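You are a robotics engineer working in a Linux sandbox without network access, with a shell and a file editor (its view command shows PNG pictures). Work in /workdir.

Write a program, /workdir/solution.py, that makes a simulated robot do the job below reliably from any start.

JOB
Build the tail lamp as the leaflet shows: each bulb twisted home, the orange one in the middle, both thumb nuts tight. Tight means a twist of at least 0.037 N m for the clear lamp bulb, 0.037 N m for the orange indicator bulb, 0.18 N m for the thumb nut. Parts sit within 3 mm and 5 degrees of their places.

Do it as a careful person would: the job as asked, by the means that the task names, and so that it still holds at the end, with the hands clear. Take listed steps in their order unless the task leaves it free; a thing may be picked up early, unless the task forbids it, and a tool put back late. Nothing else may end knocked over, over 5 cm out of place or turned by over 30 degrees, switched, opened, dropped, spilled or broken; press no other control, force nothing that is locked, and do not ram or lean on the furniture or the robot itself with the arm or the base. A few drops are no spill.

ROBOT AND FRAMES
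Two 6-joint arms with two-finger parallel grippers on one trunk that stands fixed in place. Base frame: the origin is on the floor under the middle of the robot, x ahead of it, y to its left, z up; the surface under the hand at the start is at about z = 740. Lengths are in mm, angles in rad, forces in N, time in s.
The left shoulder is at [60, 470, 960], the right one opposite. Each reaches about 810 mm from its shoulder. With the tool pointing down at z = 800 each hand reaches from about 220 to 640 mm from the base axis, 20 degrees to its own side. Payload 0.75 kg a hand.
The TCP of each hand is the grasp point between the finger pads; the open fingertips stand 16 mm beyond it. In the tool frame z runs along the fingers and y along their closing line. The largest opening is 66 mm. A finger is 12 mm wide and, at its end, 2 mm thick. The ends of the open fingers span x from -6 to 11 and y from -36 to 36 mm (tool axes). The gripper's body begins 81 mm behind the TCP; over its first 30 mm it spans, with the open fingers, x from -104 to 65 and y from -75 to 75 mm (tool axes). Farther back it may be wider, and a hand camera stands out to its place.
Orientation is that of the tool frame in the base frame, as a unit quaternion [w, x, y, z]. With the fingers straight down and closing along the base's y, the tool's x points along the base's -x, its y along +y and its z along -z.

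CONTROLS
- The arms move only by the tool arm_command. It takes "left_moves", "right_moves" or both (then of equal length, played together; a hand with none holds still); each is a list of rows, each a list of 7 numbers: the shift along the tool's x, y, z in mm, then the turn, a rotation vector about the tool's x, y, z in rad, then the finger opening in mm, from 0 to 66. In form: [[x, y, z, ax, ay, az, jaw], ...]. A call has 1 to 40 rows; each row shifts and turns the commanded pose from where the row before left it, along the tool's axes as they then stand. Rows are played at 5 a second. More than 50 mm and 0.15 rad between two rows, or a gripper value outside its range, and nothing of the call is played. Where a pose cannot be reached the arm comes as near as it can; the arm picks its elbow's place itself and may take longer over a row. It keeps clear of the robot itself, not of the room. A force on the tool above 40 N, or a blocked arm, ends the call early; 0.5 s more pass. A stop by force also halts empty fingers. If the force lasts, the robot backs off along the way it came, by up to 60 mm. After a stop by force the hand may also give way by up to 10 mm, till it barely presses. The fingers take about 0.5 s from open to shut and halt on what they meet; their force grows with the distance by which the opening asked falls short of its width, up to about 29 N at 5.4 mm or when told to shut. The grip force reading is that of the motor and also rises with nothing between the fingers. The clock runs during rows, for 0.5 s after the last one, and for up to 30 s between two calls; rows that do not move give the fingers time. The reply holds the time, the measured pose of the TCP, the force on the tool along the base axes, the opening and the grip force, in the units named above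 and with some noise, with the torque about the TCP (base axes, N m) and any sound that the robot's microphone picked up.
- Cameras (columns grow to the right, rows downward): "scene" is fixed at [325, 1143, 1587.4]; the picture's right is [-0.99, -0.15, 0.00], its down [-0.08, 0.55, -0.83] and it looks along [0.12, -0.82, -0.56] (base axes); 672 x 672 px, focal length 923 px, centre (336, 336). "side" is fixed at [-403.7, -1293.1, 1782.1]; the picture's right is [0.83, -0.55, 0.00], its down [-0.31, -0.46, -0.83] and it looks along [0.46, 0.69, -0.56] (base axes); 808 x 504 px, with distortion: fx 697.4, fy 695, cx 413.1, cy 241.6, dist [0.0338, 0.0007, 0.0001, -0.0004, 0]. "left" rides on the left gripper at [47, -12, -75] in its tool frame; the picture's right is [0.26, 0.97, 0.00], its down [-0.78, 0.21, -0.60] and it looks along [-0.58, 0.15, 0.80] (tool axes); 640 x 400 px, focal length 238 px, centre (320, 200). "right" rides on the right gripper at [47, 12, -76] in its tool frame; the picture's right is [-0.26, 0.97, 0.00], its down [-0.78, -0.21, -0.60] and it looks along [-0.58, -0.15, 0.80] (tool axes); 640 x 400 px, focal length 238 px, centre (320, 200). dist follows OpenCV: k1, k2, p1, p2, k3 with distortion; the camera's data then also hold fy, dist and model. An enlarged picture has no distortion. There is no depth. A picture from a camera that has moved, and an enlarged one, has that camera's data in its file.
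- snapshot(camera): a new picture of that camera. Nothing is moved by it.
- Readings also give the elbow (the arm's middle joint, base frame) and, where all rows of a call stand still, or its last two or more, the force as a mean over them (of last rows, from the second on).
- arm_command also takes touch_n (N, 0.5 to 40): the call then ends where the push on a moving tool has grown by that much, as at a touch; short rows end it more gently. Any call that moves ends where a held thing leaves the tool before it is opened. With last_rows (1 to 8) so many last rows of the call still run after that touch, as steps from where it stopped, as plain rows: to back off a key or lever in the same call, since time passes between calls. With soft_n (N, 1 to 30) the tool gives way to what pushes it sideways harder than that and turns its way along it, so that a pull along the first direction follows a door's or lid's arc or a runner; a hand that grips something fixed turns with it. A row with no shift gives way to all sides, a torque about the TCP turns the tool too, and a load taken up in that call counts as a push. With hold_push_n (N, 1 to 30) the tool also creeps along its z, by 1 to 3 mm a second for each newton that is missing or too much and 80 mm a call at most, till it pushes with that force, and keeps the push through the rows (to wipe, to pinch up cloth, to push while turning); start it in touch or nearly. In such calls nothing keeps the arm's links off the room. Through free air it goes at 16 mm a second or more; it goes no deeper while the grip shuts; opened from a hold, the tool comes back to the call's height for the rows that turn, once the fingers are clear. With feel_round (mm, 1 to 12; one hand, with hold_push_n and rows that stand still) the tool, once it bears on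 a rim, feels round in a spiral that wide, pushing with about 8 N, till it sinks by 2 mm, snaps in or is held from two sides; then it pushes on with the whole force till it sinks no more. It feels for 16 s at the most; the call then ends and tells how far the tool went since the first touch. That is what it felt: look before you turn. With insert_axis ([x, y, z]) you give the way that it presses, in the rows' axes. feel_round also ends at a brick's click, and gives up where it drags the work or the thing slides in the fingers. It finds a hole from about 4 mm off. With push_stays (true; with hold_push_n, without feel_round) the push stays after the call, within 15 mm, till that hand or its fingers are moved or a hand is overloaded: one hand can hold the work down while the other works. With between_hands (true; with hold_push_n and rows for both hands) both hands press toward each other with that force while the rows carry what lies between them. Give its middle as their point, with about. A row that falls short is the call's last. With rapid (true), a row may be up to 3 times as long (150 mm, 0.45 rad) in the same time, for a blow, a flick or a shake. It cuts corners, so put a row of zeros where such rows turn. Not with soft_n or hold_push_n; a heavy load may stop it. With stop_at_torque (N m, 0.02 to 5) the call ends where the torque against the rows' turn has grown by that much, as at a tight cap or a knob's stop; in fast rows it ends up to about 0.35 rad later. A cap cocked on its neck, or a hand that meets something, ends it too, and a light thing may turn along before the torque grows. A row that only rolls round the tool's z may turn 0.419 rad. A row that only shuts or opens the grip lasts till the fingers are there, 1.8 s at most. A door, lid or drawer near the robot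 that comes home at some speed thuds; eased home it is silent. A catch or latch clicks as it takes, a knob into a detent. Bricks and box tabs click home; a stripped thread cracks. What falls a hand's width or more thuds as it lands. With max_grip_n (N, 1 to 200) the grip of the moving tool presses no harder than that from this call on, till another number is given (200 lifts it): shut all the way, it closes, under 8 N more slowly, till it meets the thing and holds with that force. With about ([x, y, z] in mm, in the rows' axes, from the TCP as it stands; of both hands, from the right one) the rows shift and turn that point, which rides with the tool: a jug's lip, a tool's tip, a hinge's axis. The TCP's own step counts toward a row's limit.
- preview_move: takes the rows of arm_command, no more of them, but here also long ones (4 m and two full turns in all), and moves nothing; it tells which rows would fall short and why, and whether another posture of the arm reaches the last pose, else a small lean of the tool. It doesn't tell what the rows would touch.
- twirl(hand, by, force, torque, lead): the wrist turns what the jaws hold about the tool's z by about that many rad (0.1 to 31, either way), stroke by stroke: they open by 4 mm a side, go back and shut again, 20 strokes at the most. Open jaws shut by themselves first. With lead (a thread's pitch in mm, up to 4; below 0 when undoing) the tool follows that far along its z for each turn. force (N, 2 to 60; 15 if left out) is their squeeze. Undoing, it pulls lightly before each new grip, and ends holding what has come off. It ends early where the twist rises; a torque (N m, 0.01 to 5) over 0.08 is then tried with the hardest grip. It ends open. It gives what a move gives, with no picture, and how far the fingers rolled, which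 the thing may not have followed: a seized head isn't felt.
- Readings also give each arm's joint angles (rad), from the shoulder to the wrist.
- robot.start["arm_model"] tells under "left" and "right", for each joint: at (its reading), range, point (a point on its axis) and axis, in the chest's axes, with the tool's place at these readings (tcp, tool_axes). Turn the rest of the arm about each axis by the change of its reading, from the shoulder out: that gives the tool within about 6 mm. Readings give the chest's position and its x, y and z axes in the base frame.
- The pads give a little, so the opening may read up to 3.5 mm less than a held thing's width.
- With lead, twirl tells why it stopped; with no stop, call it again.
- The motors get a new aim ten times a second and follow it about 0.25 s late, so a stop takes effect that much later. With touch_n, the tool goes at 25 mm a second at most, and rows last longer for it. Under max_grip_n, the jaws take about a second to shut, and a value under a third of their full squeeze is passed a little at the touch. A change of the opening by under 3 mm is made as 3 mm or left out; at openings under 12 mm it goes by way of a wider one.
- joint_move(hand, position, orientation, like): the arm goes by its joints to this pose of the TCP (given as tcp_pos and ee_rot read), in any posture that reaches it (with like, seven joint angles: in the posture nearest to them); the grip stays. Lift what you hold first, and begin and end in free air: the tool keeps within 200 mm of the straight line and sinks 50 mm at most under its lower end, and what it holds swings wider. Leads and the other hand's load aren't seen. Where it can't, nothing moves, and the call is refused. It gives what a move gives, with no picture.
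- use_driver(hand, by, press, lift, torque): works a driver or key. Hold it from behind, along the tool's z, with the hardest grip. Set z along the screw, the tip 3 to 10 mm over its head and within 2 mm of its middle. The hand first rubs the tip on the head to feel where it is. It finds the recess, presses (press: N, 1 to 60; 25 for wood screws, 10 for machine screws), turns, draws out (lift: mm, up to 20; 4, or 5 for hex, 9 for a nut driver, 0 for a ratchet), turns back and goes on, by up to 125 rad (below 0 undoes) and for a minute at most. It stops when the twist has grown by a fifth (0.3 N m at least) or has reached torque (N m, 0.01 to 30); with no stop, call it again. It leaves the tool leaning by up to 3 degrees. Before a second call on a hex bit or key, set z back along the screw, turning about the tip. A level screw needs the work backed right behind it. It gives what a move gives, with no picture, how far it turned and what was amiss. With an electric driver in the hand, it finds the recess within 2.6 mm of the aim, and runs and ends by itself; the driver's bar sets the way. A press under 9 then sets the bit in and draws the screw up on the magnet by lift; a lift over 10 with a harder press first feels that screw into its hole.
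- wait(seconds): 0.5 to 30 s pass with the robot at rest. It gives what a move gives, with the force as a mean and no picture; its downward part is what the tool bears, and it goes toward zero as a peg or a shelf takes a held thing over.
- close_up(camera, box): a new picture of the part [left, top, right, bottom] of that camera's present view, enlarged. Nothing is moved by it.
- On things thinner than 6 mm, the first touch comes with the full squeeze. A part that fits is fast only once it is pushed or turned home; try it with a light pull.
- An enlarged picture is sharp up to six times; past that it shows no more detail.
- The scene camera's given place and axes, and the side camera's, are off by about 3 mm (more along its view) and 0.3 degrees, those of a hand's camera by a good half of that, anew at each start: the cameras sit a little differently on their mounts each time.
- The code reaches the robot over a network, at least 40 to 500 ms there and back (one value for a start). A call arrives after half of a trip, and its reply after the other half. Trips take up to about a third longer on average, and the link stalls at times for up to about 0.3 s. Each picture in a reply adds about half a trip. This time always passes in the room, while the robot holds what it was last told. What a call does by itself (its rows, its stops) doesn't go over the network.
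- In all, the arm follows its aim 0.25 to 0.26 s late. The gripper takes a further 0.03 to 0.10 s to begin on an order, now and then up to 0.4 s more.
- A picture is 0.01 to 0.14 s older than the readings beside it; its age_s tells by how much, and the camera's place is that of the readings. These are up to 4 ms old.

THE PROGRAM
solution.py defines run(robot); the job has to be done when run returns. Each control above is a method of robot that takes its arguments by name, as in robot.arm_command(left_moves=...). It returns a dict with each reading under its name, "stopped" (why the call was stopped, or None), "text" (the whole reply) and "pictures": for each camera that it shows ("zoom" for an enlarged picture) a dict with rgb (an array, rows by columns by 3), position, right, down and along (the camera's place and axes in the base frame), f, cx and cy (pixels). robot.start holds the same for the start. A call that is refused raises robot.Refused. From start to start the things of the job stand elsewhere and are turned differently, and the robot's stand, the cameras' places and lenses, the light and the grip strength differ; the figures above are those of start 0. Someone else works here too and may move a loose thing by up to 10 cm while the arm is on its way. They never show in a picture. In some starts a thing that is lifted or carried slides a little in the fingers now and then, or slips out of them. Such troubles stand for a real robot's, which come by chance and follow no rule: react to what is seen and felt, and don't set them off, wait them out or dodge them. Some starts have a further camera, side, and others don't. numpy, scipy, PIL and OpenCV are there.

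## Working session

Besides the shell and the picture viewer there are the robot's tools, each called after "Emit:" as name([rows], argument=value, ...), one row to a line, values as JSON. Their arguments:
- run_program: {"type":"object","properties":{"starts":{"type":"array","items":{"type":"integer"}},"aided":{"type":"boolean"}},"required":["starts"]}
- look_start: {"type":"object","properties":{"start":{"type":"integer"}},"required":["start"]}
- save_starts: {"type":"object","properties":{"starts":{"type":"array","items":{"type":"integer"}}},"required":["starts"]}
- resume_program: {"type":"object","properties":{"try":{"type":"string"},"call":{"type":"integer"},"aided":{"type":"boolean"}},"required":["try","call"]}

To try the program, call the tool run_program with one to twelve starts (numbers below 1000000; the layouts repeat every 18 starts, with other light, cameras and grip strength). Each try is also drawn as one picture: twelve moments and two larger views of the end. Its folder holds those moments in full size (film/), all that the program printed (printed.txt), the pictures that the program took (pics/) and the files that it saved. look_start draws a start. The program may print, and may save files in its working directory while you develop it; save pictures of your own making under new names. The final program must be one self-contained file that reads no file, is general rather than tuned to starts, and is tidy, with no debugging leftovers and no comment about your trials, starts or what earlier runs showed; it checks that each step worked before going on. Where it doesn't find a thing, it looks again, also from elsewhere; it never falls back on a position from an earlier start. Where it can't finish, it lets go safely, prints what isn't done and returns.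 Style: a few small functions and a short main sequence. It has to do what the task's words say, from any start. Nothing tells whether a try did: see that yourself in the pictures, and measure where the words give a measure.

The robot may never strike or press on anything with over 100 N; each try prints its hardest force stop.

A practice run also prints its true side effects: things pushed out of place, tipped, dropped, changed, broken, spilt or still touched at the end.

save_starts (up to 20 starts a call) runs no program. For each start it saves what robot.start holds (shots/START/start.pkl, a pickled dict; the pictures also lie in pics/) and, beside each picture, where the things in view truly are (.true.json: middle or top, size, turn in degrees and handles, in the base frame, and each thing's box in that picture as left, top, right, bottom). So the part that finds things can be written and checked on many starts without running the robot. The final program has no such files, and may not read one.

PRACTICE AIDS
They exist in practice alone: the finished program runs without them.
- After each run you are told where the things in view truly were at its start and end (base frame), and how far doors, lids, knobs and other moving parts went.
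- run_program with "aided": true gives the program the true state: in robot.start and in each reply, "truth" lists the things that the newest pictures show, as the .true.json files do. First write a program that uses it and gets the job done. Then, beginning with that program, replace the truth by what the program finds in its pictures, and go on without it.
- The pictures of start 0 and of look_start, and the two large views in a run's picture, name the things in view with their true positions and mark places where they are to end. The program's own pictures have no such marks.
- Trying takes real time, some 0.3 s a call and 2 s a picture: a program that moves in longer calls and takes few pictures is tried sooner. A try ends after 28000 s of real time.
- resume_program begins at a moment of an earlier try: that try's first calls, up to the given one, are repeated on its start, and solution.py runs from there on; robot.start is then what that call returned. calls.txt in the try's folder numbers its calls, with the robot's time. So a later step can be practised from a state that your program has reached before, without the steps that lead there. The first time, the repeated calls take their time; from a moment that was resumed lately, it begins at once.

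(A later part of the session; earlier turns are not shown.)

```bash
cd /workdir && cat src/h_steps.py src/i_main.py
```

```text
# ---------------------------------------------------------------- taking and putting

ON_THE_RIM = [twist([3 * i, 3 * j, 2.4 * (i * i + j * j), 0.08 * j, -0.08 * i, 0])  # how a lens can miss its pocket
              for i in (-1, 0, 1) for j in (-1, 0, 1)]


def seen(part, fit):
    if fit.quality < CONVINCING:
        raise Trouble(f"the {part.name} is not seen where it should be")
    return fit.pose


def refit_load(arm):
    """Sees how the part now sits in the fingers, and tells how far it has swung or slid there."""
    part, before = arm.load, arm.load.pose
    views = [arm.look(part.pose[:3, 3], part.kind.zoom)]
    guesses = [shift(0, 0, -down) @ arm.tcp @ shift(aside, 0, 0) @ about(PAD[:3, 3], turn(Y * swung)) @ arm.in_hand
               for down in (0, 5, 10, 15) for aside in (0, -6, 6) for swung in (0, -0.2, 0.2)]
    held = best_fit(part.kind.shape, views, guesses[:3], HELD, 4, arm.tcp)
    slid = best_fit(part.kind.shape, views, guesses, SLID, 6, arm.tcp)
    part.pose = seen(part, slid if slid.quality > held.quality + 0.15 else held)
    arm.in_hand = inverse(arm.tcp) @ part.pose
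    return np.abs(apply(part.pose - before, part.kind.points)).max()


def bare(bench, views, newest=None):
    """Masks the parts in the lamp and the newest one, so that the views show only the housing."""
    covering = [part for part in bench.parts if part.seated or part is newest]
    return masked(views, [part for part in covering if not (part.kind is BEZELS and bench.housing.kind is LAMPS)])


def follow_lamp(bench, views, newest=None):
    """Notes the lamp's pose if the views show it near where it was, and tells whether they do."""
    fit = track(bench.housing.kind, bare(bench, views, newest), bench.housing.pose)
    if near := fit.quality > 0.55 and fit.support > 45 and gap(fit.pose, bench.housing.pose) < 20:
        bench.move_lamp(fit.pose)
    return near


def locate_lamp(bench):
    """Finds the housing anew, and with it the parts in it."""
    housing, arm = bench.housing, bench.nearest_arm(bench.housing.pose[:3, 3])
    if not follow_lamp(bench, side_views(bench, arm, apply(housing.pose, housing.kind.points), 230, 1, 2)[0]):
        for part in bench.parts:
            if part.seated:
                part.pose = None
        try:
            locate(bench, housing)
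        finally:
            bench.move_lamp(housing.pose)


def grip(arm, part, squeeze):
    set_jaw(arm, 0, max_grip_n=squeeze)
    if not -4 < arm.width - part.kind.width < 8:
        raise Trouble(f"the fingers closed to {arm.width} mm on what should be the {part.name}")


def release(arm, play=12):
    arm.unload()
    set_jaw(arm, min(arm.width + play, OPEN))
    rise(arm, 40)


def pick(bench, arm, part, hold):
    """Looks at a part from just above, grips it, lifts it and sees how it sits in the fingers."""
    kind = part.kind
    take_turn(bench, arm).jaw = opening(kind)
    travel(bench, arm, part.pose @ hold, 12)
    part.pose = seen(part, Fit(kind.shape, [arm.look(part.pose[:3, 3], kind.zoom)], part.pose))
    closing = (part.pose @ hold)[:3, 1]
    descend(arm, part.pose @ hold, 1.2, Z - closing * closing[2])
    in_hand = inverse(arm.tcp) @ part.pose
    in_hand[1, 3] = inverse(hold)[1, 3]
    grip(arm, part, kind.squeeze)
    arm.take(part, in_hand)
    rise(arm, 30)
    refit_load(arm)


def easiest(bench, arm, poses):
    """Tells at which of some poses the hand can best put its load."""
    cost = Effort(bench, overlap=5)(arm, poses @ inverse(arm.in_hand), arm.width + 5)
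    if not np.isfinite(cost).any():
        raise Trouble(f"the {arm.load.name} cannot be put in place as it is held")
    return np.argmin(cost + np.linalg.norm(poses[:, :2, 3] - arm.load.pose[:2, 3], axis=1) / 50 + poses[:, 2, 3])


def put_down(bench, arm, spots):
    """Sets the load down at the easiest of some spots."""
    spots = (spots[:, None] @ arm.load.kind.sides).reshape(-1, 4, 4)
    T = spots[easiest(bench, arm, spots)] @ inverse(arm.in_hand)
    travel(bench, arm, T)
    lower(arm, T)
    release(arm)


def pull_clear(bench, part):
    """Moves a part that is hemmed in to a free spot, in whatever grip the fingers can get."""
    if not (ways := list(pinches(bench, part))):
        raise Trouble(f"no hand can get at the {part.name}")
    _, arm, T, jaw = min(ways, key=lambda way: way[0])
    as_it_lies = shift(*-part.pose[:2, 3], -part.kind.shape.lowest(part.pose)) @ part.pose
    take_turn(bench, arm).jaw = jaw
    travel(bench, arm, T, 12)
    descend(arm, T)
    set_jaw(arm, 0, max_grip_n=part.kind.squeeze)
    arm.take(part, inverse(arm.tcp) @ part.pose)
    rise(arm, 30)
    put_down(bench, arm, free_spots(bench, part, [as_it_lies]))


def fetch(bench, part, seats):
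    """Gets a part into a hand that can take it to one of its seats, changing the grip on the way if need be."""
    for _ in range(6):
        if choice := plan(bench, part, bench.housing.pose @ seats):
            arm, side, hold, spot = choice
            part.pose = part.pose @ side
            pick(bench, arm, part, hold)
            if spot is None:
                return arm
            put_down(bench, arm, spot[None])
        else:
            pull_clear(bench, part)
        locate(bench, part)
    raise Trouble(f"no grip gets the {part.name} to its place")


def bring(bench, part, seats):
    """Carries a part to just over one of its seats. Gives the arm and the pose of that seat."""
    arm = fetch(bench, part, seats)
    seat = seats[easiest(bench, arm, bench.housing.pose @ seats)]
    travel(bench, arm, bench.housing.pose @ seat @ inverse(arm.in_hand), 16)
    if refit_load(arm) > 7 and part.kind is BEZELS:
        raise Trouble("the bezel has shifted in the fingers, and may have touched the lenses")
    fit = Fit(bench.housing.kind.shape, bare(bench, [arm.look()], part), bench.housing.pose, STILL, 2)
    if fit.count > 80:
        bench.move_lamp(seen(bench.housing, fit))
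    return arm, bench.housing.pose @ seat


def at_home(bench, part, proud):
    """Tells whether the part is level at its home, or stands proud of it by so much."""
    home = bench.housing.pose @ shift(0, 0, proud) @ part.home
    above = apply(part.pose - home, part.kind.boxes[0])[:, 2]
    return gap(part.pose, home) < 4.5 and max(above.max(), -above.mean()) < 2.7 + proud / 3


def sits(bench, arm, part, proud=0.0):
    """Looks from two sides whether the part is at its home."""
    kind, part.pose = part.kind, bench.housing.pose @ shift(0, 0, proud) @ part.home
    whole, close = side_views(bench, arm, apply(part.pose, kind.points), 170 + kind.radius / 3, kind.zoom ** 1.5, 2)
    if not follow_lamp(bench, whole, part):
        locate_lamp(bench)
    home = bench.housing.pose @ shift(0, 0, proud) @ part.home
    guesses = [home, shift(0, 0, 4) @ home, *(home @ T for T in ON_THE_RIM if kind is LENSES)]
    close = masked(close, [other for other in bench.parts if other.seated], apply(home, kind.points))
    part.pose = seen(part, best_fit(kind.shape, close, guesses, NEAR, 3))
    return at_home(bench, part, proud)


# ---------------------------------------------------------------- mounting

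OVER_THE_LENSES = shift(0, 0, 64) @ yaws(2)


def insert_bulb(bench, bulb):
    """Stands the bulb in its socket."""
    arm, seat = bring(bench, bulb, shift(0, 0, 1.5) @ bulb.home @ yaws(24))
    descend(arm, shift(0, 0, 17) @ seat @ inverse(arm.in_hand), 0.6)
    if lower(arm, seat @ inverse(arm.in_hand)) > 6:
        raise Trouble(f"the {bulb.name} does not go into its socket")
    release(arm, 14)
    return arm


def seat_lens(bench, lens):
    """Dips one corner of the lens into its pocket, slides it into the pocket's corner and lets the rest sink."""
    arm, seat = bring(bench, lens, lens.home @ yaws(2))
    x, y = np.copysign(1, -inverse(arm.in_hand)[:2, 2])
    corner = np.array([x, y, 0]) * 31.6
    tipped = about(corner, turn(unit(np.cross(Z, corner)) * 8 * DEG)) @ inverse(arm.in_hand)
    descend(arm, seat @ shift(-2.5 * x, -2.5 * y, 8) @ tipped)
    settle(arm, seat @ shift(-2.5 * x, -2.5 * y, 1) @ tipped, 1, 1)
    shove(arm, seat @ shift(1.6 * x, 1.6 * y, 1) @ tipped, (seat[:3, :2] * (x, y)).T)
    release(arm)
    return arm


def check_lenses(bench, bezel):
    """Takes the bezel off the lamp if it is caught there, and seats again any lens that has been disturbed."""
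    if bezel.pose[2, 3] > TABLE + DECK:
        put_down(bench, fetch(bench, bezel, OVER_THE_LENSES), free_spots(bench, bezel, BEZELS.rests))
        locate(bench, bezel)
    for lens in bench.all(LENSES):
        was_seated, lens.seated = lens.seated, False
        if not was_seated:
            mount(bench, lens)
        elif not sits(bench, bench.nearest_arm(bench.housing.pose[:3, 3]), lens):
            raise Trouble(f"the {lens.name} no longer sits in its place")
        lens.seated = True


def lay_bezel(bench, bezel):
    """Sets the bezel over the tops of the lenses, down which it slides."""
    bench.housing.kind = HOUSINGS
    check_lenses(bench, bezel)
    arm, seat = bring(bench, bezel, OVER_THE_LENSES)
    descend(arm, seat @ inverse(arm.in_hand), 0.8)
    lower(arm, shift(0, 0, -7.5) @ seat @ inverse(arm.in_hand))
    release(arm, 4.5)
    bench.housing.kind = LAMPS
    return arm


def sight_stud(bench, arm, seat):
    """Holds the nut aside, out of the camera's line to the stud under its seat, and tells where that stud is."""
    hover, stud = seat @ inverse(arm.in_hand), flat(*seat[:2, 3], 0)
    aside, to_camera = -unit(hover[:2, 0]), (hover @ arm.eye - seat)[:3, 3]
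    travel(bench, arm, shift(*aside * max(20, 42 + 40 * to_camera[:2] @ aside / to_camera[2]), 40) @ hover)
    view = arm.look(apply(stud, Z * STUD_TOP), 2.5)
    view.hide(apply(arm.load.pose, NUT.solids[0]))
    fit = best_fit(STUD, [view], [stud, *(shift(x, y, 0) @ stud for x, y in circle(3, sides=6))], LEVEL, 2)
    if fit.quality < CONVINCING:
        raise Trouble("the stud is not seen where it should be")
    return fit.pose[:2, 3]


def start_nut(bench, nut):
    """Sets the nut on its stud."""
    arm, seat = bring(bench, nut, shift(0, 0, 7.5) @ nut.home @ yaws(24))
    seat[:2, 3] = sight_stud(bench, arm, seat)
    descend(arm, shift(0, 0, 11) @ seat @ inverse(arm.in_hand), 0.6)
    if lower(arm, seat @ inverse(arm.in_hand)) > 6:
        raise Trouble("the nut does not go on to its stud")
    release(arm, 10)
    return arm


# How each kind of part is put in, and how far above its home it then stands until it is twisted.
MOUNTING = {BULBS: (insert_bulb, 1), LENSES: (seat_lens, 0), BEZELS: (lay_bezel, 0), NUTS: (start_nut, 7.5)}


def mount(bench, part):
    """Puts a part in its place, unless a second look shows that it is there already."""
    put, proud = MOUNTING[part.kind]
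    locate(bench, part)
    if not (at_home(bench, part, proud) or sits(bench, put(bench, part), part, proud)):
        raise Trouble(f"the {part.name} does not sit in its place")
    part.seated = True


# ---------------------------------------------------------------- holding the housing and twisting

KNOB_LEVEL, KNOB_JAW = 44.0, 38.0


def own(bench, arm, kind):
    """The part of a kind that belongs at the arm's own end of the lamp."""
    return max(bench.all(kind), key=lambda part: (bench.housing.pose @ part.home)[1, 3] * arm.outward)


def handle(bench, arm):
    """Where an arm holds the lamp: at its nut's stud or, so as not to loosen that nut, by the lens beside it."""
    return own(bench, arm, LENSES if own(bench, arm, NUTS).turned else NUTS)


def handholds(bench, arm):
    """Tool poses for holding the lamp, first those that lean out of the other hand's way."""
    part = handle(bench, arm)
    along, effort = part.home[0, 3], Effort(bench, part if part.seated else None)
    poses = bench.housing.pose @ shift(along, 0, KNOB_LEVEL) @ grips(yaws(part.kind.folds // 2))
    outward = -poses[:, :3, 2] @ bench.housing.pose[:3, 0] * np.sign(along)
    cost = effort(arm, poses, opening(part.kind)) - 8 * np.minimum(outward, 0.55)
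    if not np.isfinite(cost).any():
        raise Trouble(f"the {arm.side} hand cannot hold the lamp")
    return poses[cost.argsort()[:np.isfinite(cost).sum()]]


def steady(bench, arm, T):
    """Takes hold of the lamp with the tool at the pose T."""
    take_turn(bench, arm).jaw = opening(handle(bench, arm).kind)
    travel(bench, arm, T, 12)
    descend(arm, T)
    set_jaw(arm, 0, max_grip_n=15)
    if arm.width < 4:
        raise Trouble("the fingers missed the lamp")


def off_the_stand(T):
    """The housing's pose T, with each end as far from the robot's stand as the hands need."""
    ends = np.maximum(apply(T, [-STUD_X * X, STUD_X * X])[:, :2], (STAND_FRONT + 84, -np.inf))
    return flat(*ends.mean(0), np.arctan2(*(ends[1] - ends[0])[::-1]))


def keep_in_place(bench):
    """Slides each end of the housing back if it has crept off, or is so near the stand that the hands lack room.

    A housing that someone has put somewhere else stays there.
    """
    housing = bench.housing
    bench.site = off_the_stand(bench.site if gap(housing.pose, bench.site) < 60 else housing.pose)
    for arm in bench.arms:
        end = own(bench, arm, NUTS).home
        if (housing.pose @ end)[0, 3] < STAND_FRONT + 70 or gap(housing.pose @ end, bench.site @ end) > 28:
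            steady(bench, arm, handholds(bench, arm)[0])
            T = bench.site @ inverse(housing.pose) @ arm.tcp
            glide(arm, T)
            settle(arm, T, 3, 3)
            release(arm)
            bench.move_lamp(housing.pose @ twist(untwist(inverse(housing.pose) @ bench.site) / 2))
            locate_lamp(bench)


def stroke_range(bench, arm, part, obstacle):
    """Where the hand begins a stroke round a part, and how far it can roll from there, if it has the room.

    A hand that has to lean to reach the part rolls only while it closes nearly along its lean.
    """
    effort, rolls = Effort(bench, part), np.arange(-2.7, 2.71, 0.1)
    knob = flat(*part.pose[:2, 3], 0, KNOB_LEVEL)
    for lean in np.arange(0, 25, 1.5) * DEG:
        T = knob @ turn(unit(np.cross(Z, arm.shoulder - knob[:3, 3])) * lean) @ DOWN @ shift(0, 0, -PAD[2, 3])
        poses = np.array([T @ turn(Z * roll) for roll in rolls - arm.joints(T)[5]])
        clearance = np.linalg.norm(spread(poses, GRIPPER_BODY)[:, :, None] - obstacle, axis=-1).min((1, 2))
        usable = (np.isfinite(effort(arm, poses, KNOB_JAW)) & (arm.strain(poses) < 4.5) & (clearance > 40)
                  & (lean * (1 - np.abs(np.sin(rolls))) < 1.6 * DEG))
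        runs = np.flatnonzero(np.diff(np.r_[0, usable, 0])).reshape(-1, 2)
        first, end = max(runs, key=np.ptp, default=(0, 0))
        if end - first > 6:
            return poses[first], rolls[end - 1] - rolls[first]
    return None, -np.inf


def plan_twist(bench, arm, part):
    """A grip for the other hand on the housing, and the start and length of a stroke that it leaves room for."""
    other = bench.other(arm)
    holds, bulk = handholds(bench, other)[:14], other.bulk(15)
    starts, lengths = zip(*(stroke_range(bench, arm, part, apply(hold, bulk)) for hold in holds))
    best = np.argmax(np.minimum(lengths, 2.2) - 0.1 * np.arange(len(holds)))
    if starts[best] is None:
        raise Trouble(f"no hand can twist the {part.name}")
    return holds[best], starts[best], lengths[best]


def roll(arm, angle):
    """Turns the hand about its own axis, and tells the torque that holds it back."""
    drive(arm, [arm.aim @ turn(Z * angle * share) for share in (0.5, 1)], rest=3)
    return arm.torque


def stroke(arm, part, pull, angles, enough):
    """Grips a part, presses it down, turns it and rolls back open. Tells the greatest torque on the way."""
    grip(arm, part, 200 if part.kind is NUTS else 25)
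    glide(arm, shift(*pull, -1.5) @ arm.tcp)
    before, peak = part.turned, 0.0
    for angle in angles:
        if peak < enough:
            part.turned += angle
            peak = max(peak, roll(arm, angle))
    set_jaw(arm, KNOB_JAW)
    relax(arm)
    roll(arm, before - part.turned)
    return peak


def centred(arm, part, T, rises=(0,)):
    """The tool pose T, shifted as far as the part is now seen from where it was."""
    view, before = arm.look(part.pose[:3, 3], 2), part.pose
    guesses = [flat(*before[:2, 3], 0, before[2, 3] + rise - TABLE) for rise in rises]
    part.pose = seen(part, best_fit(part.kind.shape, [view], guesses, UPRIGHT))
    return shift(*(part.pose - before)[:2, 3], 0) @ T


def screw(arm, part, start, length):
    """Turns a part until it has withstood the twist under two grips.

    The long strokes also draw the housing back to where it was. Near home the strokes are short, with the
    part in the middle of the pads, as slipping fingers creep off.
    """
    idle = np.median([roll(arm, 0.125) for _ in range(5)])
    roll(arm, -0.625)
    free_run, firm, enough = (37.0, 0.2, 0.35) if part.kind is NUTS else (1.1, 0.18, 0.23)
    limit, anchor, stuck = max(free_run, part.turned) + 9, part.pose[:2, 3], []
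    while sum(stuck[-3:]) < 2:
        if part.turned > limit:
            raise Trouble(f"the {part.name} turns without getting tight")
        start, left = centred(arm, part, start), free_run - part.turned
        if left > 0.3:
            settle(arm, start, 1, 2)
            peak = stroke(arm, part, np.clip(anchor - part.pose[:2, 3], -2, 2), [min(left, length)], idle + enough)
        else:
            settle(arm, start @ shift(-2.5, 0, 0), 1, 2)
            peak = stroke(arm, part, (0, 0), [0.125] * 4, idle + enough)
        stuck.append(peak > idle + firm)


def tighten(bench, part):
    """One hand twists a bulb or a nut home while the other steadies the housing."""
    arm = bench.nearest_arm(apply(bench.housing.pose, 20 * part.home[0, 3] * X))
    part.pose = bench.housing.pose @ part.home
    hold, start, length = plan_twist(bench, arm, part)
    steady(bench, bench.other(arm), hold)
    arm.jaw = KNOB_JAW
    travel(bench, arm, start @ turn(Z * length / 2), 12)
    start = centred(arm, part, start, (0, 4, 8))
    descend(arm, start, 2)
    screw(arm, part, start, length)
    rise(arm, 40)
    release(bench.other(arm))
    if not sits(bench, arm, part):
        raise Trouble(f"the {part.name} is not all the way home")
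# ---------------------------------------------------------------- the job

def let_go(bench):
    """Frees both hands; what they carry is put down on the bench."""
    for arm in bench.arms:
        if arm.load:
            spots = free_spots(bench, arm.load, arm.load.kind.rests)
            put_down(bench, arm, np.r_[spots, shift(0, 0, 10) @ spots])
        elif arm.jaw == 0:
            release(arm)


def title(step, part=None):
    return step.__name__.replace("_", " ") + (f" the {part.name}" if part else "")


def attempt(bench, step, *part):
    """Does a step; after trouble it frees the hands, finds the lamp anew and tries again. Tells whether it is done."""
    for again in range(10):
        bench.variety = min(again, 3)
        try:
            let_go(bench)
            if part and again:
                locate_lamp(bench)
            if part:
                keep_in_place(bench)
            step(bench, *part)
            return True
        except (Trouble, bench.robot.Refused) as trouble:
            print(f"{title(step, *part)}: {trouble}")
    return False


def leaflet(bench):
    """The steps of the job in their order, each with the part that it is about."""
    return [(survey,),
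            *((step, bulb) for bulb in bench.all(BULBS) for step in (mount, tighten)),
            *((mount, part) for part in bench.all(LENSES) + bench.all(BEZELS)),
            *((step, nut) for nut in bench.all(NUTS) for step in (mount, tighten))]


def run(robot):
    bench = Bench(robot)
    steps = leaflet(bench)
    while steps and attempt(bench, *steps[0]):
        steps.pop(0)
    attempt(bench, withdraw)
    for step in steps:
        print(f"Not done: {title(*step)}")
```

```bash
cd /workdir && cat src/g_find.py src/f_cal.py src/a_geom.py
```

```text
# ---------------------------------------------------------------- finding things

WORK_LOW, WORK_HIGH = np.array([180, -620]), np.array([730, 620])


def overviews(bench):
    """Views of the middle of the bench: from the fixed cameras, then from the hands."""
    for camera in ("scene", "side"):
        if whole := bench.robot.start["pictures"].get(camera):
            picture = enlarged(bench.robot, camera, View(whole, stated_camera(whole)), (400, 0, TABLE), 1.3)
            yield View(picture, stated_camera(picture))
    for arm, x, y in itertools.product(bench.arms, (330, 480), (0, 200)):
        yield look_at(bench, arm, [(x, y * arm.outward, TABLE)], 300)


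def find_housing(bench):
    for view in overviews(bench):
        _, fit = candidates(HOUSINGS, [view], (120, -450), (720, 450), 5, LOOSE, 8)[0]
        if fit.quality > 0.8 and fit.support > 150:
            return flat(*fit.pose[:2, 3], yaw_of(fit.pose))
    raise Trouble("the housing is nowhere to be seen")


def heading_of(housing, views):
    """The direction from the housing's white plug to its other end."""
    def whiteness(end):
        spots = apply(housing, [[160 * end, y, 16] for y in (-6, 0, 6)])
        return np.median(np.concatenate([view.colours(spots) for view in views]).min(1))
    return housing[:3, 0] * min((-1, 1), key=whiteness)


def sweep(bench, rows):
    """Views of the whole bench, from the nearer the more rows of them there are."""
    xs, ys = np.linspace(250, 640, rows), np.linspace(100, 480, rows - 1)
    return [look_at(bench, arm, [(x, y * arm.outward, TABLE)], 1040 / rows)
            for arm in bench.arms[::-1] for k, y in enumerate(ys) for x in xs[::(-1) ** k]]


def vacant(bench, kind, T):
    """Tells whether such a part could lie on the table there, for all that is known of the others."""
    within = np.all((WORK_LOW < T[:2, 3]) & (T[:2, 3] < WORK_HIGH))
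    return within and (kind is bench.housing.kind or bench.heights(4).at(T[:3, 3]) < TABLE + 1)


def identify(bench, part, T):
    """Looks closely at a place, and notes the pose of any missing part of this kind that shows from two sides."""
    kind, arm = part.kind, bench.nearest_arm(T[:3, 3])
    distance, zoom, span = 145 + kind.radius / 2, np.clip(80 / kind.radius, 1, 1.6), 1.5 * kind.radius + 35
    view = look_at(bench, arm, apply(T, kind.points) * (1, 1, 0) + Z * (TABLE + kind.level), distance, zoom)
    for score, fit in candidates(kind, [view], T[:2, 3] - span, T[:2, 3] + span, 3):
        colour = colour_of(view, np.r_[fit.pose[:2, 3], TABLE + kind.level])
        wanted = [other for other in bench.missing() if other.kind is kind and other.colour in (None, colour)]
        as_usual = tilt_of(fit.pose) < tilt_of(kind.rests[0]) + 0.2
        if wanted and as_usual and score > kind.sure and vacant(bench, kind, fit.pose):
            second = look_at(bench, arm, apply(fit.pose, kind.points), distance, zoom, [view])
            if Fit(kind.shape, [second], fit.pose, reach=2).quality > CONVINCING:
                wanted[0].pose = fit.pose


def side_views(bench, arm, points, distance, zoom, count):
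    """Whole and enlarged views of some points from several sides."""
    whole, close = [], []
    for _ in range(count):
        whole.append(look_at(bench, arm, points, distance, unlike=whole))
        close.append(arm.look(points.mean(0), zoom))
    return whole, close


def room_for(bench, part, T):
    """Places near the pose T where the middle of a part can be: over its home, or clear of the other parts."""
    (x, y, _), home = apply(T, part.kind.middle), apply(bench.housing.pose @ part.home, part.kind.middle)
    places = np.mgrid[x - 80:x + 80:2.5, y - 80:y + 80:2.5, TABLE + 4:TABLE + 90:2.5].reshape(3, -1).T
    solid = [other for other in bench.known() if (other.kind, part.kind) != (BULBS, LENSES)]
    clear = (places[:, 2] > Heights(solid, 0).at(places) - 2) & (places[:, 0] < bench.back + 30)
    return np.r_[places[clear], home + np.outer(np.arange(0, 35, 2.5), Z)]


def can_rest(bench, kind, T, places):
    """Tells whether a part at the pose T has its middle at one of the places and lies on something."""
    return (np.linalg.norm(places - apply(T, kind.middle), axis=1).min() < 5
            and bench.heights(10).headroom(T, kind.points) < 6 and kind.shape.lowest(T) > TABLE - 5)


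def identify_fallen(bench, part, T):
    """Looks round a place for a part that may lie any way up, and notes its pose if fresh views bear it out."""
    def views_of(T, distance, count):
        points = np.minimum(apply(T, kind.points), (np.inf, np.inf, TABLE + 50))
        return side_views(bench, bench.nearest_arm(T[:3, 3]), points, distance + kind.radius / 4, kind.zoom, count)[1]

    kind, places = part.kind, room_for(bench, part, T)
    sketches = [Sketch(view, places, bench.known()) for view in views_of(T, 210, 3)]
    fits = tumbled_fits(kind, sketches, places, [T, bench.housing.pose @ part.home], bench.chance)
    fits = [fit for fit in fits if fit.quality > 0.38 and can_rest(bench, kind, fit.pose, places)]
    if fits:
        found = max(fits, key=lambda fit: fit.support * fit.quality).pose
        views = masked(views_of(found, 180, 2), bench.known(), apply(found, kind.points))
        fit = Fit(kind.shape, views, found, NEAR, 2)
        colours = [colour_of(view, apply(found, kind.middle)) for view in views]
        if fit.quality > CONVINCING and part.colour in (None, *colours):
            part.pose = shift(0, 0, max(TABLE - kind.shape.lowest(fit.pose), 0)) @ fit.pose


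def masked(views, parts, above=np.zeros((1, 3))):
    """Masks some parts in the views, as far as they stand higher than some points."""
    for view, part in itertools.product(views, parts):
        for box in (apply(part.pose, box) for box in part.kind.boxes):
            if box[:, 2].max() > above[:, 2].max() + 5:
                view.hide(box, 1)
    return views


def search(bench, views, fallen=False):
    """Looks closely wherever the views seem to show a missing part."""
    for part in bench.missing():
        if part.pose is None:
            views = masked(views, bench.known())
            for score, fit in candidates(part.kind, views, WORK_LOW - 40, WORK_HIGH + 40, 30, fallen=fallen)[:8]:
                if score > part.kind.sure / 7 and part.pose is None and vacant(bench, part.kind, fit.pose):
                    (identify_fallen if fallen else identify)(bench, part, fit.pose)


def locate(bench, part):
    """Looks for a part where it was last seen, then round that place, then all over the bench."""
    last, part.pose = part.pose, None
    fallen = part.kind.tumble.any() and bench.variety > (0 if part.lifted else 1)
    try:
        for x, y in [(0, 0), *circle(100, sides=6)]:
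            if last is not None and part.pose is None:
                (identify_fallen if fallen else identify)(bench, part, shift(x, y, 0) @ last)
        if part.pose is None:
            search(bench, sweep(bench, 5), fallen)
        if part.pose is None:
            raise Trouble(f"the {part.name} is nowhere to be seen")
    finally:
        part.pose = last if part.pose is None else part.pose


def survey(bench):
    """Calibrates the arms and finds every part."""
    for part in bench.parts:
        part.pose = None
    withdraw(bench)
    bench.housing.pose = find_housing(bench)
    views = calibrate(bench, bench.arms[0], 10) + calibrate(bench, bench.arms[1], 0.01)
    bench.heading = heading_of(bench.housing.pose, views)
    bench.move_lamp(bench.housing.pose)
    search(bench, views + sweep(bench, 4))
    for part in bench.parts:
        if part.pose is None and part.home is not None:
            locate(bench, part)
    ahead = np.concatenate([apply(part.pose, part.kind.points)[:, 0] for part in bench.known()])
    bench.site, bench.front, bench.back = bench.housing.pose, ahead.min(), max(ahead.max(), bench.back)
    for a, b in itertools.combinations(bench.parts, 2):
        if a.name == b.name and (a.pose - b.pose)[:3, 3] @ bench.heading > 0:
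            a.pose, b.pose = b.pose, a.pose


# ---------------------------------------------------------------- calibration

def adjust(arm, sightings, housing, slack):
    """Sets the arm's errors so that its sightings of the housing agree.

    Gives the housing's pose, which may move by slack, and how badly each sighting fits.
    """
    prior = np.diag(np.r_[DOUBT, slack, slack, slack / 200] ** -2.0)
    state = np.r_[arm.errors, 0, 0, 0]
    for tolerance in (1e4, 300, 30, 10, 10):
        arm.errors, placed = state[:-3], housing @ twist([*state[-3:-1], 0, 0, 0, state[-1]])
        A, b, misfits = prior.copy(), -prior @ state, []
        for joints, seen, information in sightings:
            tcp, links = chain(arm.shoulder, joints, arm.errors)
            found = tcp @ arm.eye @ seen
            by_mount = [untwist(inverse(seen) @ twist(e) @ seen) * 1e4 for e in np.eye(6) * 1e-4]
            J = np.c_[link_twists(links, found), np.transpose(by_mount), -np.eye(6)[:, [0, 1, 5]]]
            miss = untwist(inverse(found) @ placed)
            W = np.linalg.inv(np.linalg.inv(information + 1e-6 * np.eye(6)) + np.diag([.15] * 3 + [.001] * 3) ** 2)
            misfits.append(miss @ W @ miss)
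            W = W / (1 + misfits[-1] / tolerance)
            A, b = A + J.T @ W @ J, b + J.T @ W @ miss
        state = state + np.linalg.solve(A, b)
    return placed, np.array(misfits)


def varied_viewpoints(arm, target, count):
    """Views of a point, well above the parts, with joint angles as unlike each other as can be."""
    poses = viewpoints(arm, target, (190, 230, 280, 330), (0, 15, 30, 42, 52))
    joints, bulk = arm.joints(poses), spread(poses, arm.bulk())
    fit = ((arm.strain(poses) < 3) & (np.abs(joints[:, 3]) < 1.3) & (poses[:, 2, 2] < -0.7)
           & (bulk[..., 2].min(1) > TABLE + 90) & (Heights([], 30).headroom(poses, arm.bulk()) > 30)
           & (np.max(bulk[..., 0] - (bulk[..., 2] - TABLE) / 2, axis=1) < max(target[0], 520)))
    poses, joints = poses[fit], joints[fit] * [2, 1, 1, 1, 1.5, 0.5]
    chosen = [0]
    while len(chosen) < count:
        chosen.append(np.linalg.norm(joints[:, None] - joints[chosen], axis=2).min(1).argmax())
    return poses[chosen]


def calibrate(bench, arm, slack):
    """Finds how the arm differs from its readings, by looking at the housing from many sides."""
    placed, sightings, views, misfits = bench.housing.pose, [], [], np.empty(0)
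    stations = varied_viewpoints(arm, apply(placed, Z * DECK), 22)
    for T in sorted(stations[:12], key=lambda T: arm.joints(T)[5]) + list(stations[12:]):
        travel(bench, take_turn(bench, arm), T, 70)
        view = arm.look()
        fit = track(HOUSINGS, [view], placed, LOOSE)
        joints = nominal_joints(arm.shoulder, arm.reading)
        if fit.quality > 0.8 and fit.support > 60:
            views.append(view)
            sightings.append((joints, inverse(view.camera) @ fit.pose, fit.information))
            placed, misfits = adjust(arm, sightings, bench.housing.pose, slack)
        if np.sum(misfits < 25) >= 12:
            break
    if np.sum(misfits < 25) < 8:
        raise Trouble(f"the {arm.side} hand's views of the housing do not agree")
    for view, (joints, *_) in zip(views, sightings):
        view.camera = chain(arm.shoulder, joints, arm.errors)[0] @ arm.eye
    bench.housing.pose = placed
    return views


"""Builds the tail lamp: bulbs, lenses, bezel and thumb nuts, in the leaflet's order.

The hand cameras match known shapes to edges, first to calibrate the arms and then to find each
part and to check each step. A step that goes wrong is tried again after a fresh look.
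Poses are 4 x 4 matrices in the base frame; lengths are in mm and angles in rad.
"""
import functools
import itertools

import cv2
import numpy as np
from scipy import fft
from scipy.spatial.transform import Rotation

TABLE = 740.0
X, Y, Z = np.eye(3)
DOWN = np.diag([-1.0, 1.0, -1.0, 1.0])
DEG = np.pi / 180


class Trouble(Exception):
    """A step did not work out; the message says what was seen or felt."""


# ---------------------------------------------------------------- geometry

def unit(v):
    return v / np.maximum(np.linalg.norm(v, axis=-1, keepdims=True), 1e-12)


def pose(rotation, position):
    T = np.eye(4)
    T[:3, :3], T[:3, 3] = rotation, position
    return T


def shift(x, y, z):
    return pose(np.eye(3), (x, y, z))


def turn(vector):
    return pose(cv2.Rodrigues(np.asarray(vector, float))[0], 0)


def twist(step):
    """The pose that a shift and a rotation vector, six numbers, stand for."""
    return shift(*step[:3]) @ turn(step[3:])


def untwist(T):
    return np.r_[T[:3, 3], Rotation.from_matrix(T[:3, :3]).as_rotvec()]


def inverse(T):
    return pose(T[:3, :3].T, -T[:3, :3].T @ T[:3, 3])


def apply(T, points):
    return np.asarray(points, float) @ T[:3, :3].T + T[:3, 3]


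def spread(poses, points):
    """The points, placed at each of many poses."""
    return points @ np.swapaxes(poses[..., :3, :3], -1, -2) + poses[..., None, :3, 3]


def flat(x, y, yaw, height=0.0):
    """The pose of a thing that stands level, at a height above the table."""
    return shift(x, y, TABLE + height) @ turn(Z * yaw)


def yaws(count):
    """So many turns about z, evenly spaced."""
    return np.array([turn(Z * 2 * np.pi * k / count) for k in range(count)])


def about(point, rotation):
    """The same rotation, about a point."""
    return shift(*point) @ rotation @ shift(*-np.asarray(point))


def yaw_of(T):
    return np.arctan2(T[1, 0], T[0, 0])


def tilt_of(T):
    return np.arccos(np.clip(T[..., 2, 2], -1, 1))


def angle_between(a, b):
    return np.arctan2(np.linalg.norm(np.cross(a, b)), np.dot(a, b))


def swing(a, b):
    """The shortest turn that takes the direction a to the direction b."""
    return turn(unit(np.cross(a, b)) * angle_between(a, b))


def gap(A, B):
    """Level distance between two poses."""
    return np.linalg.norm(A[:2, 3] - B[:2, 3])
```

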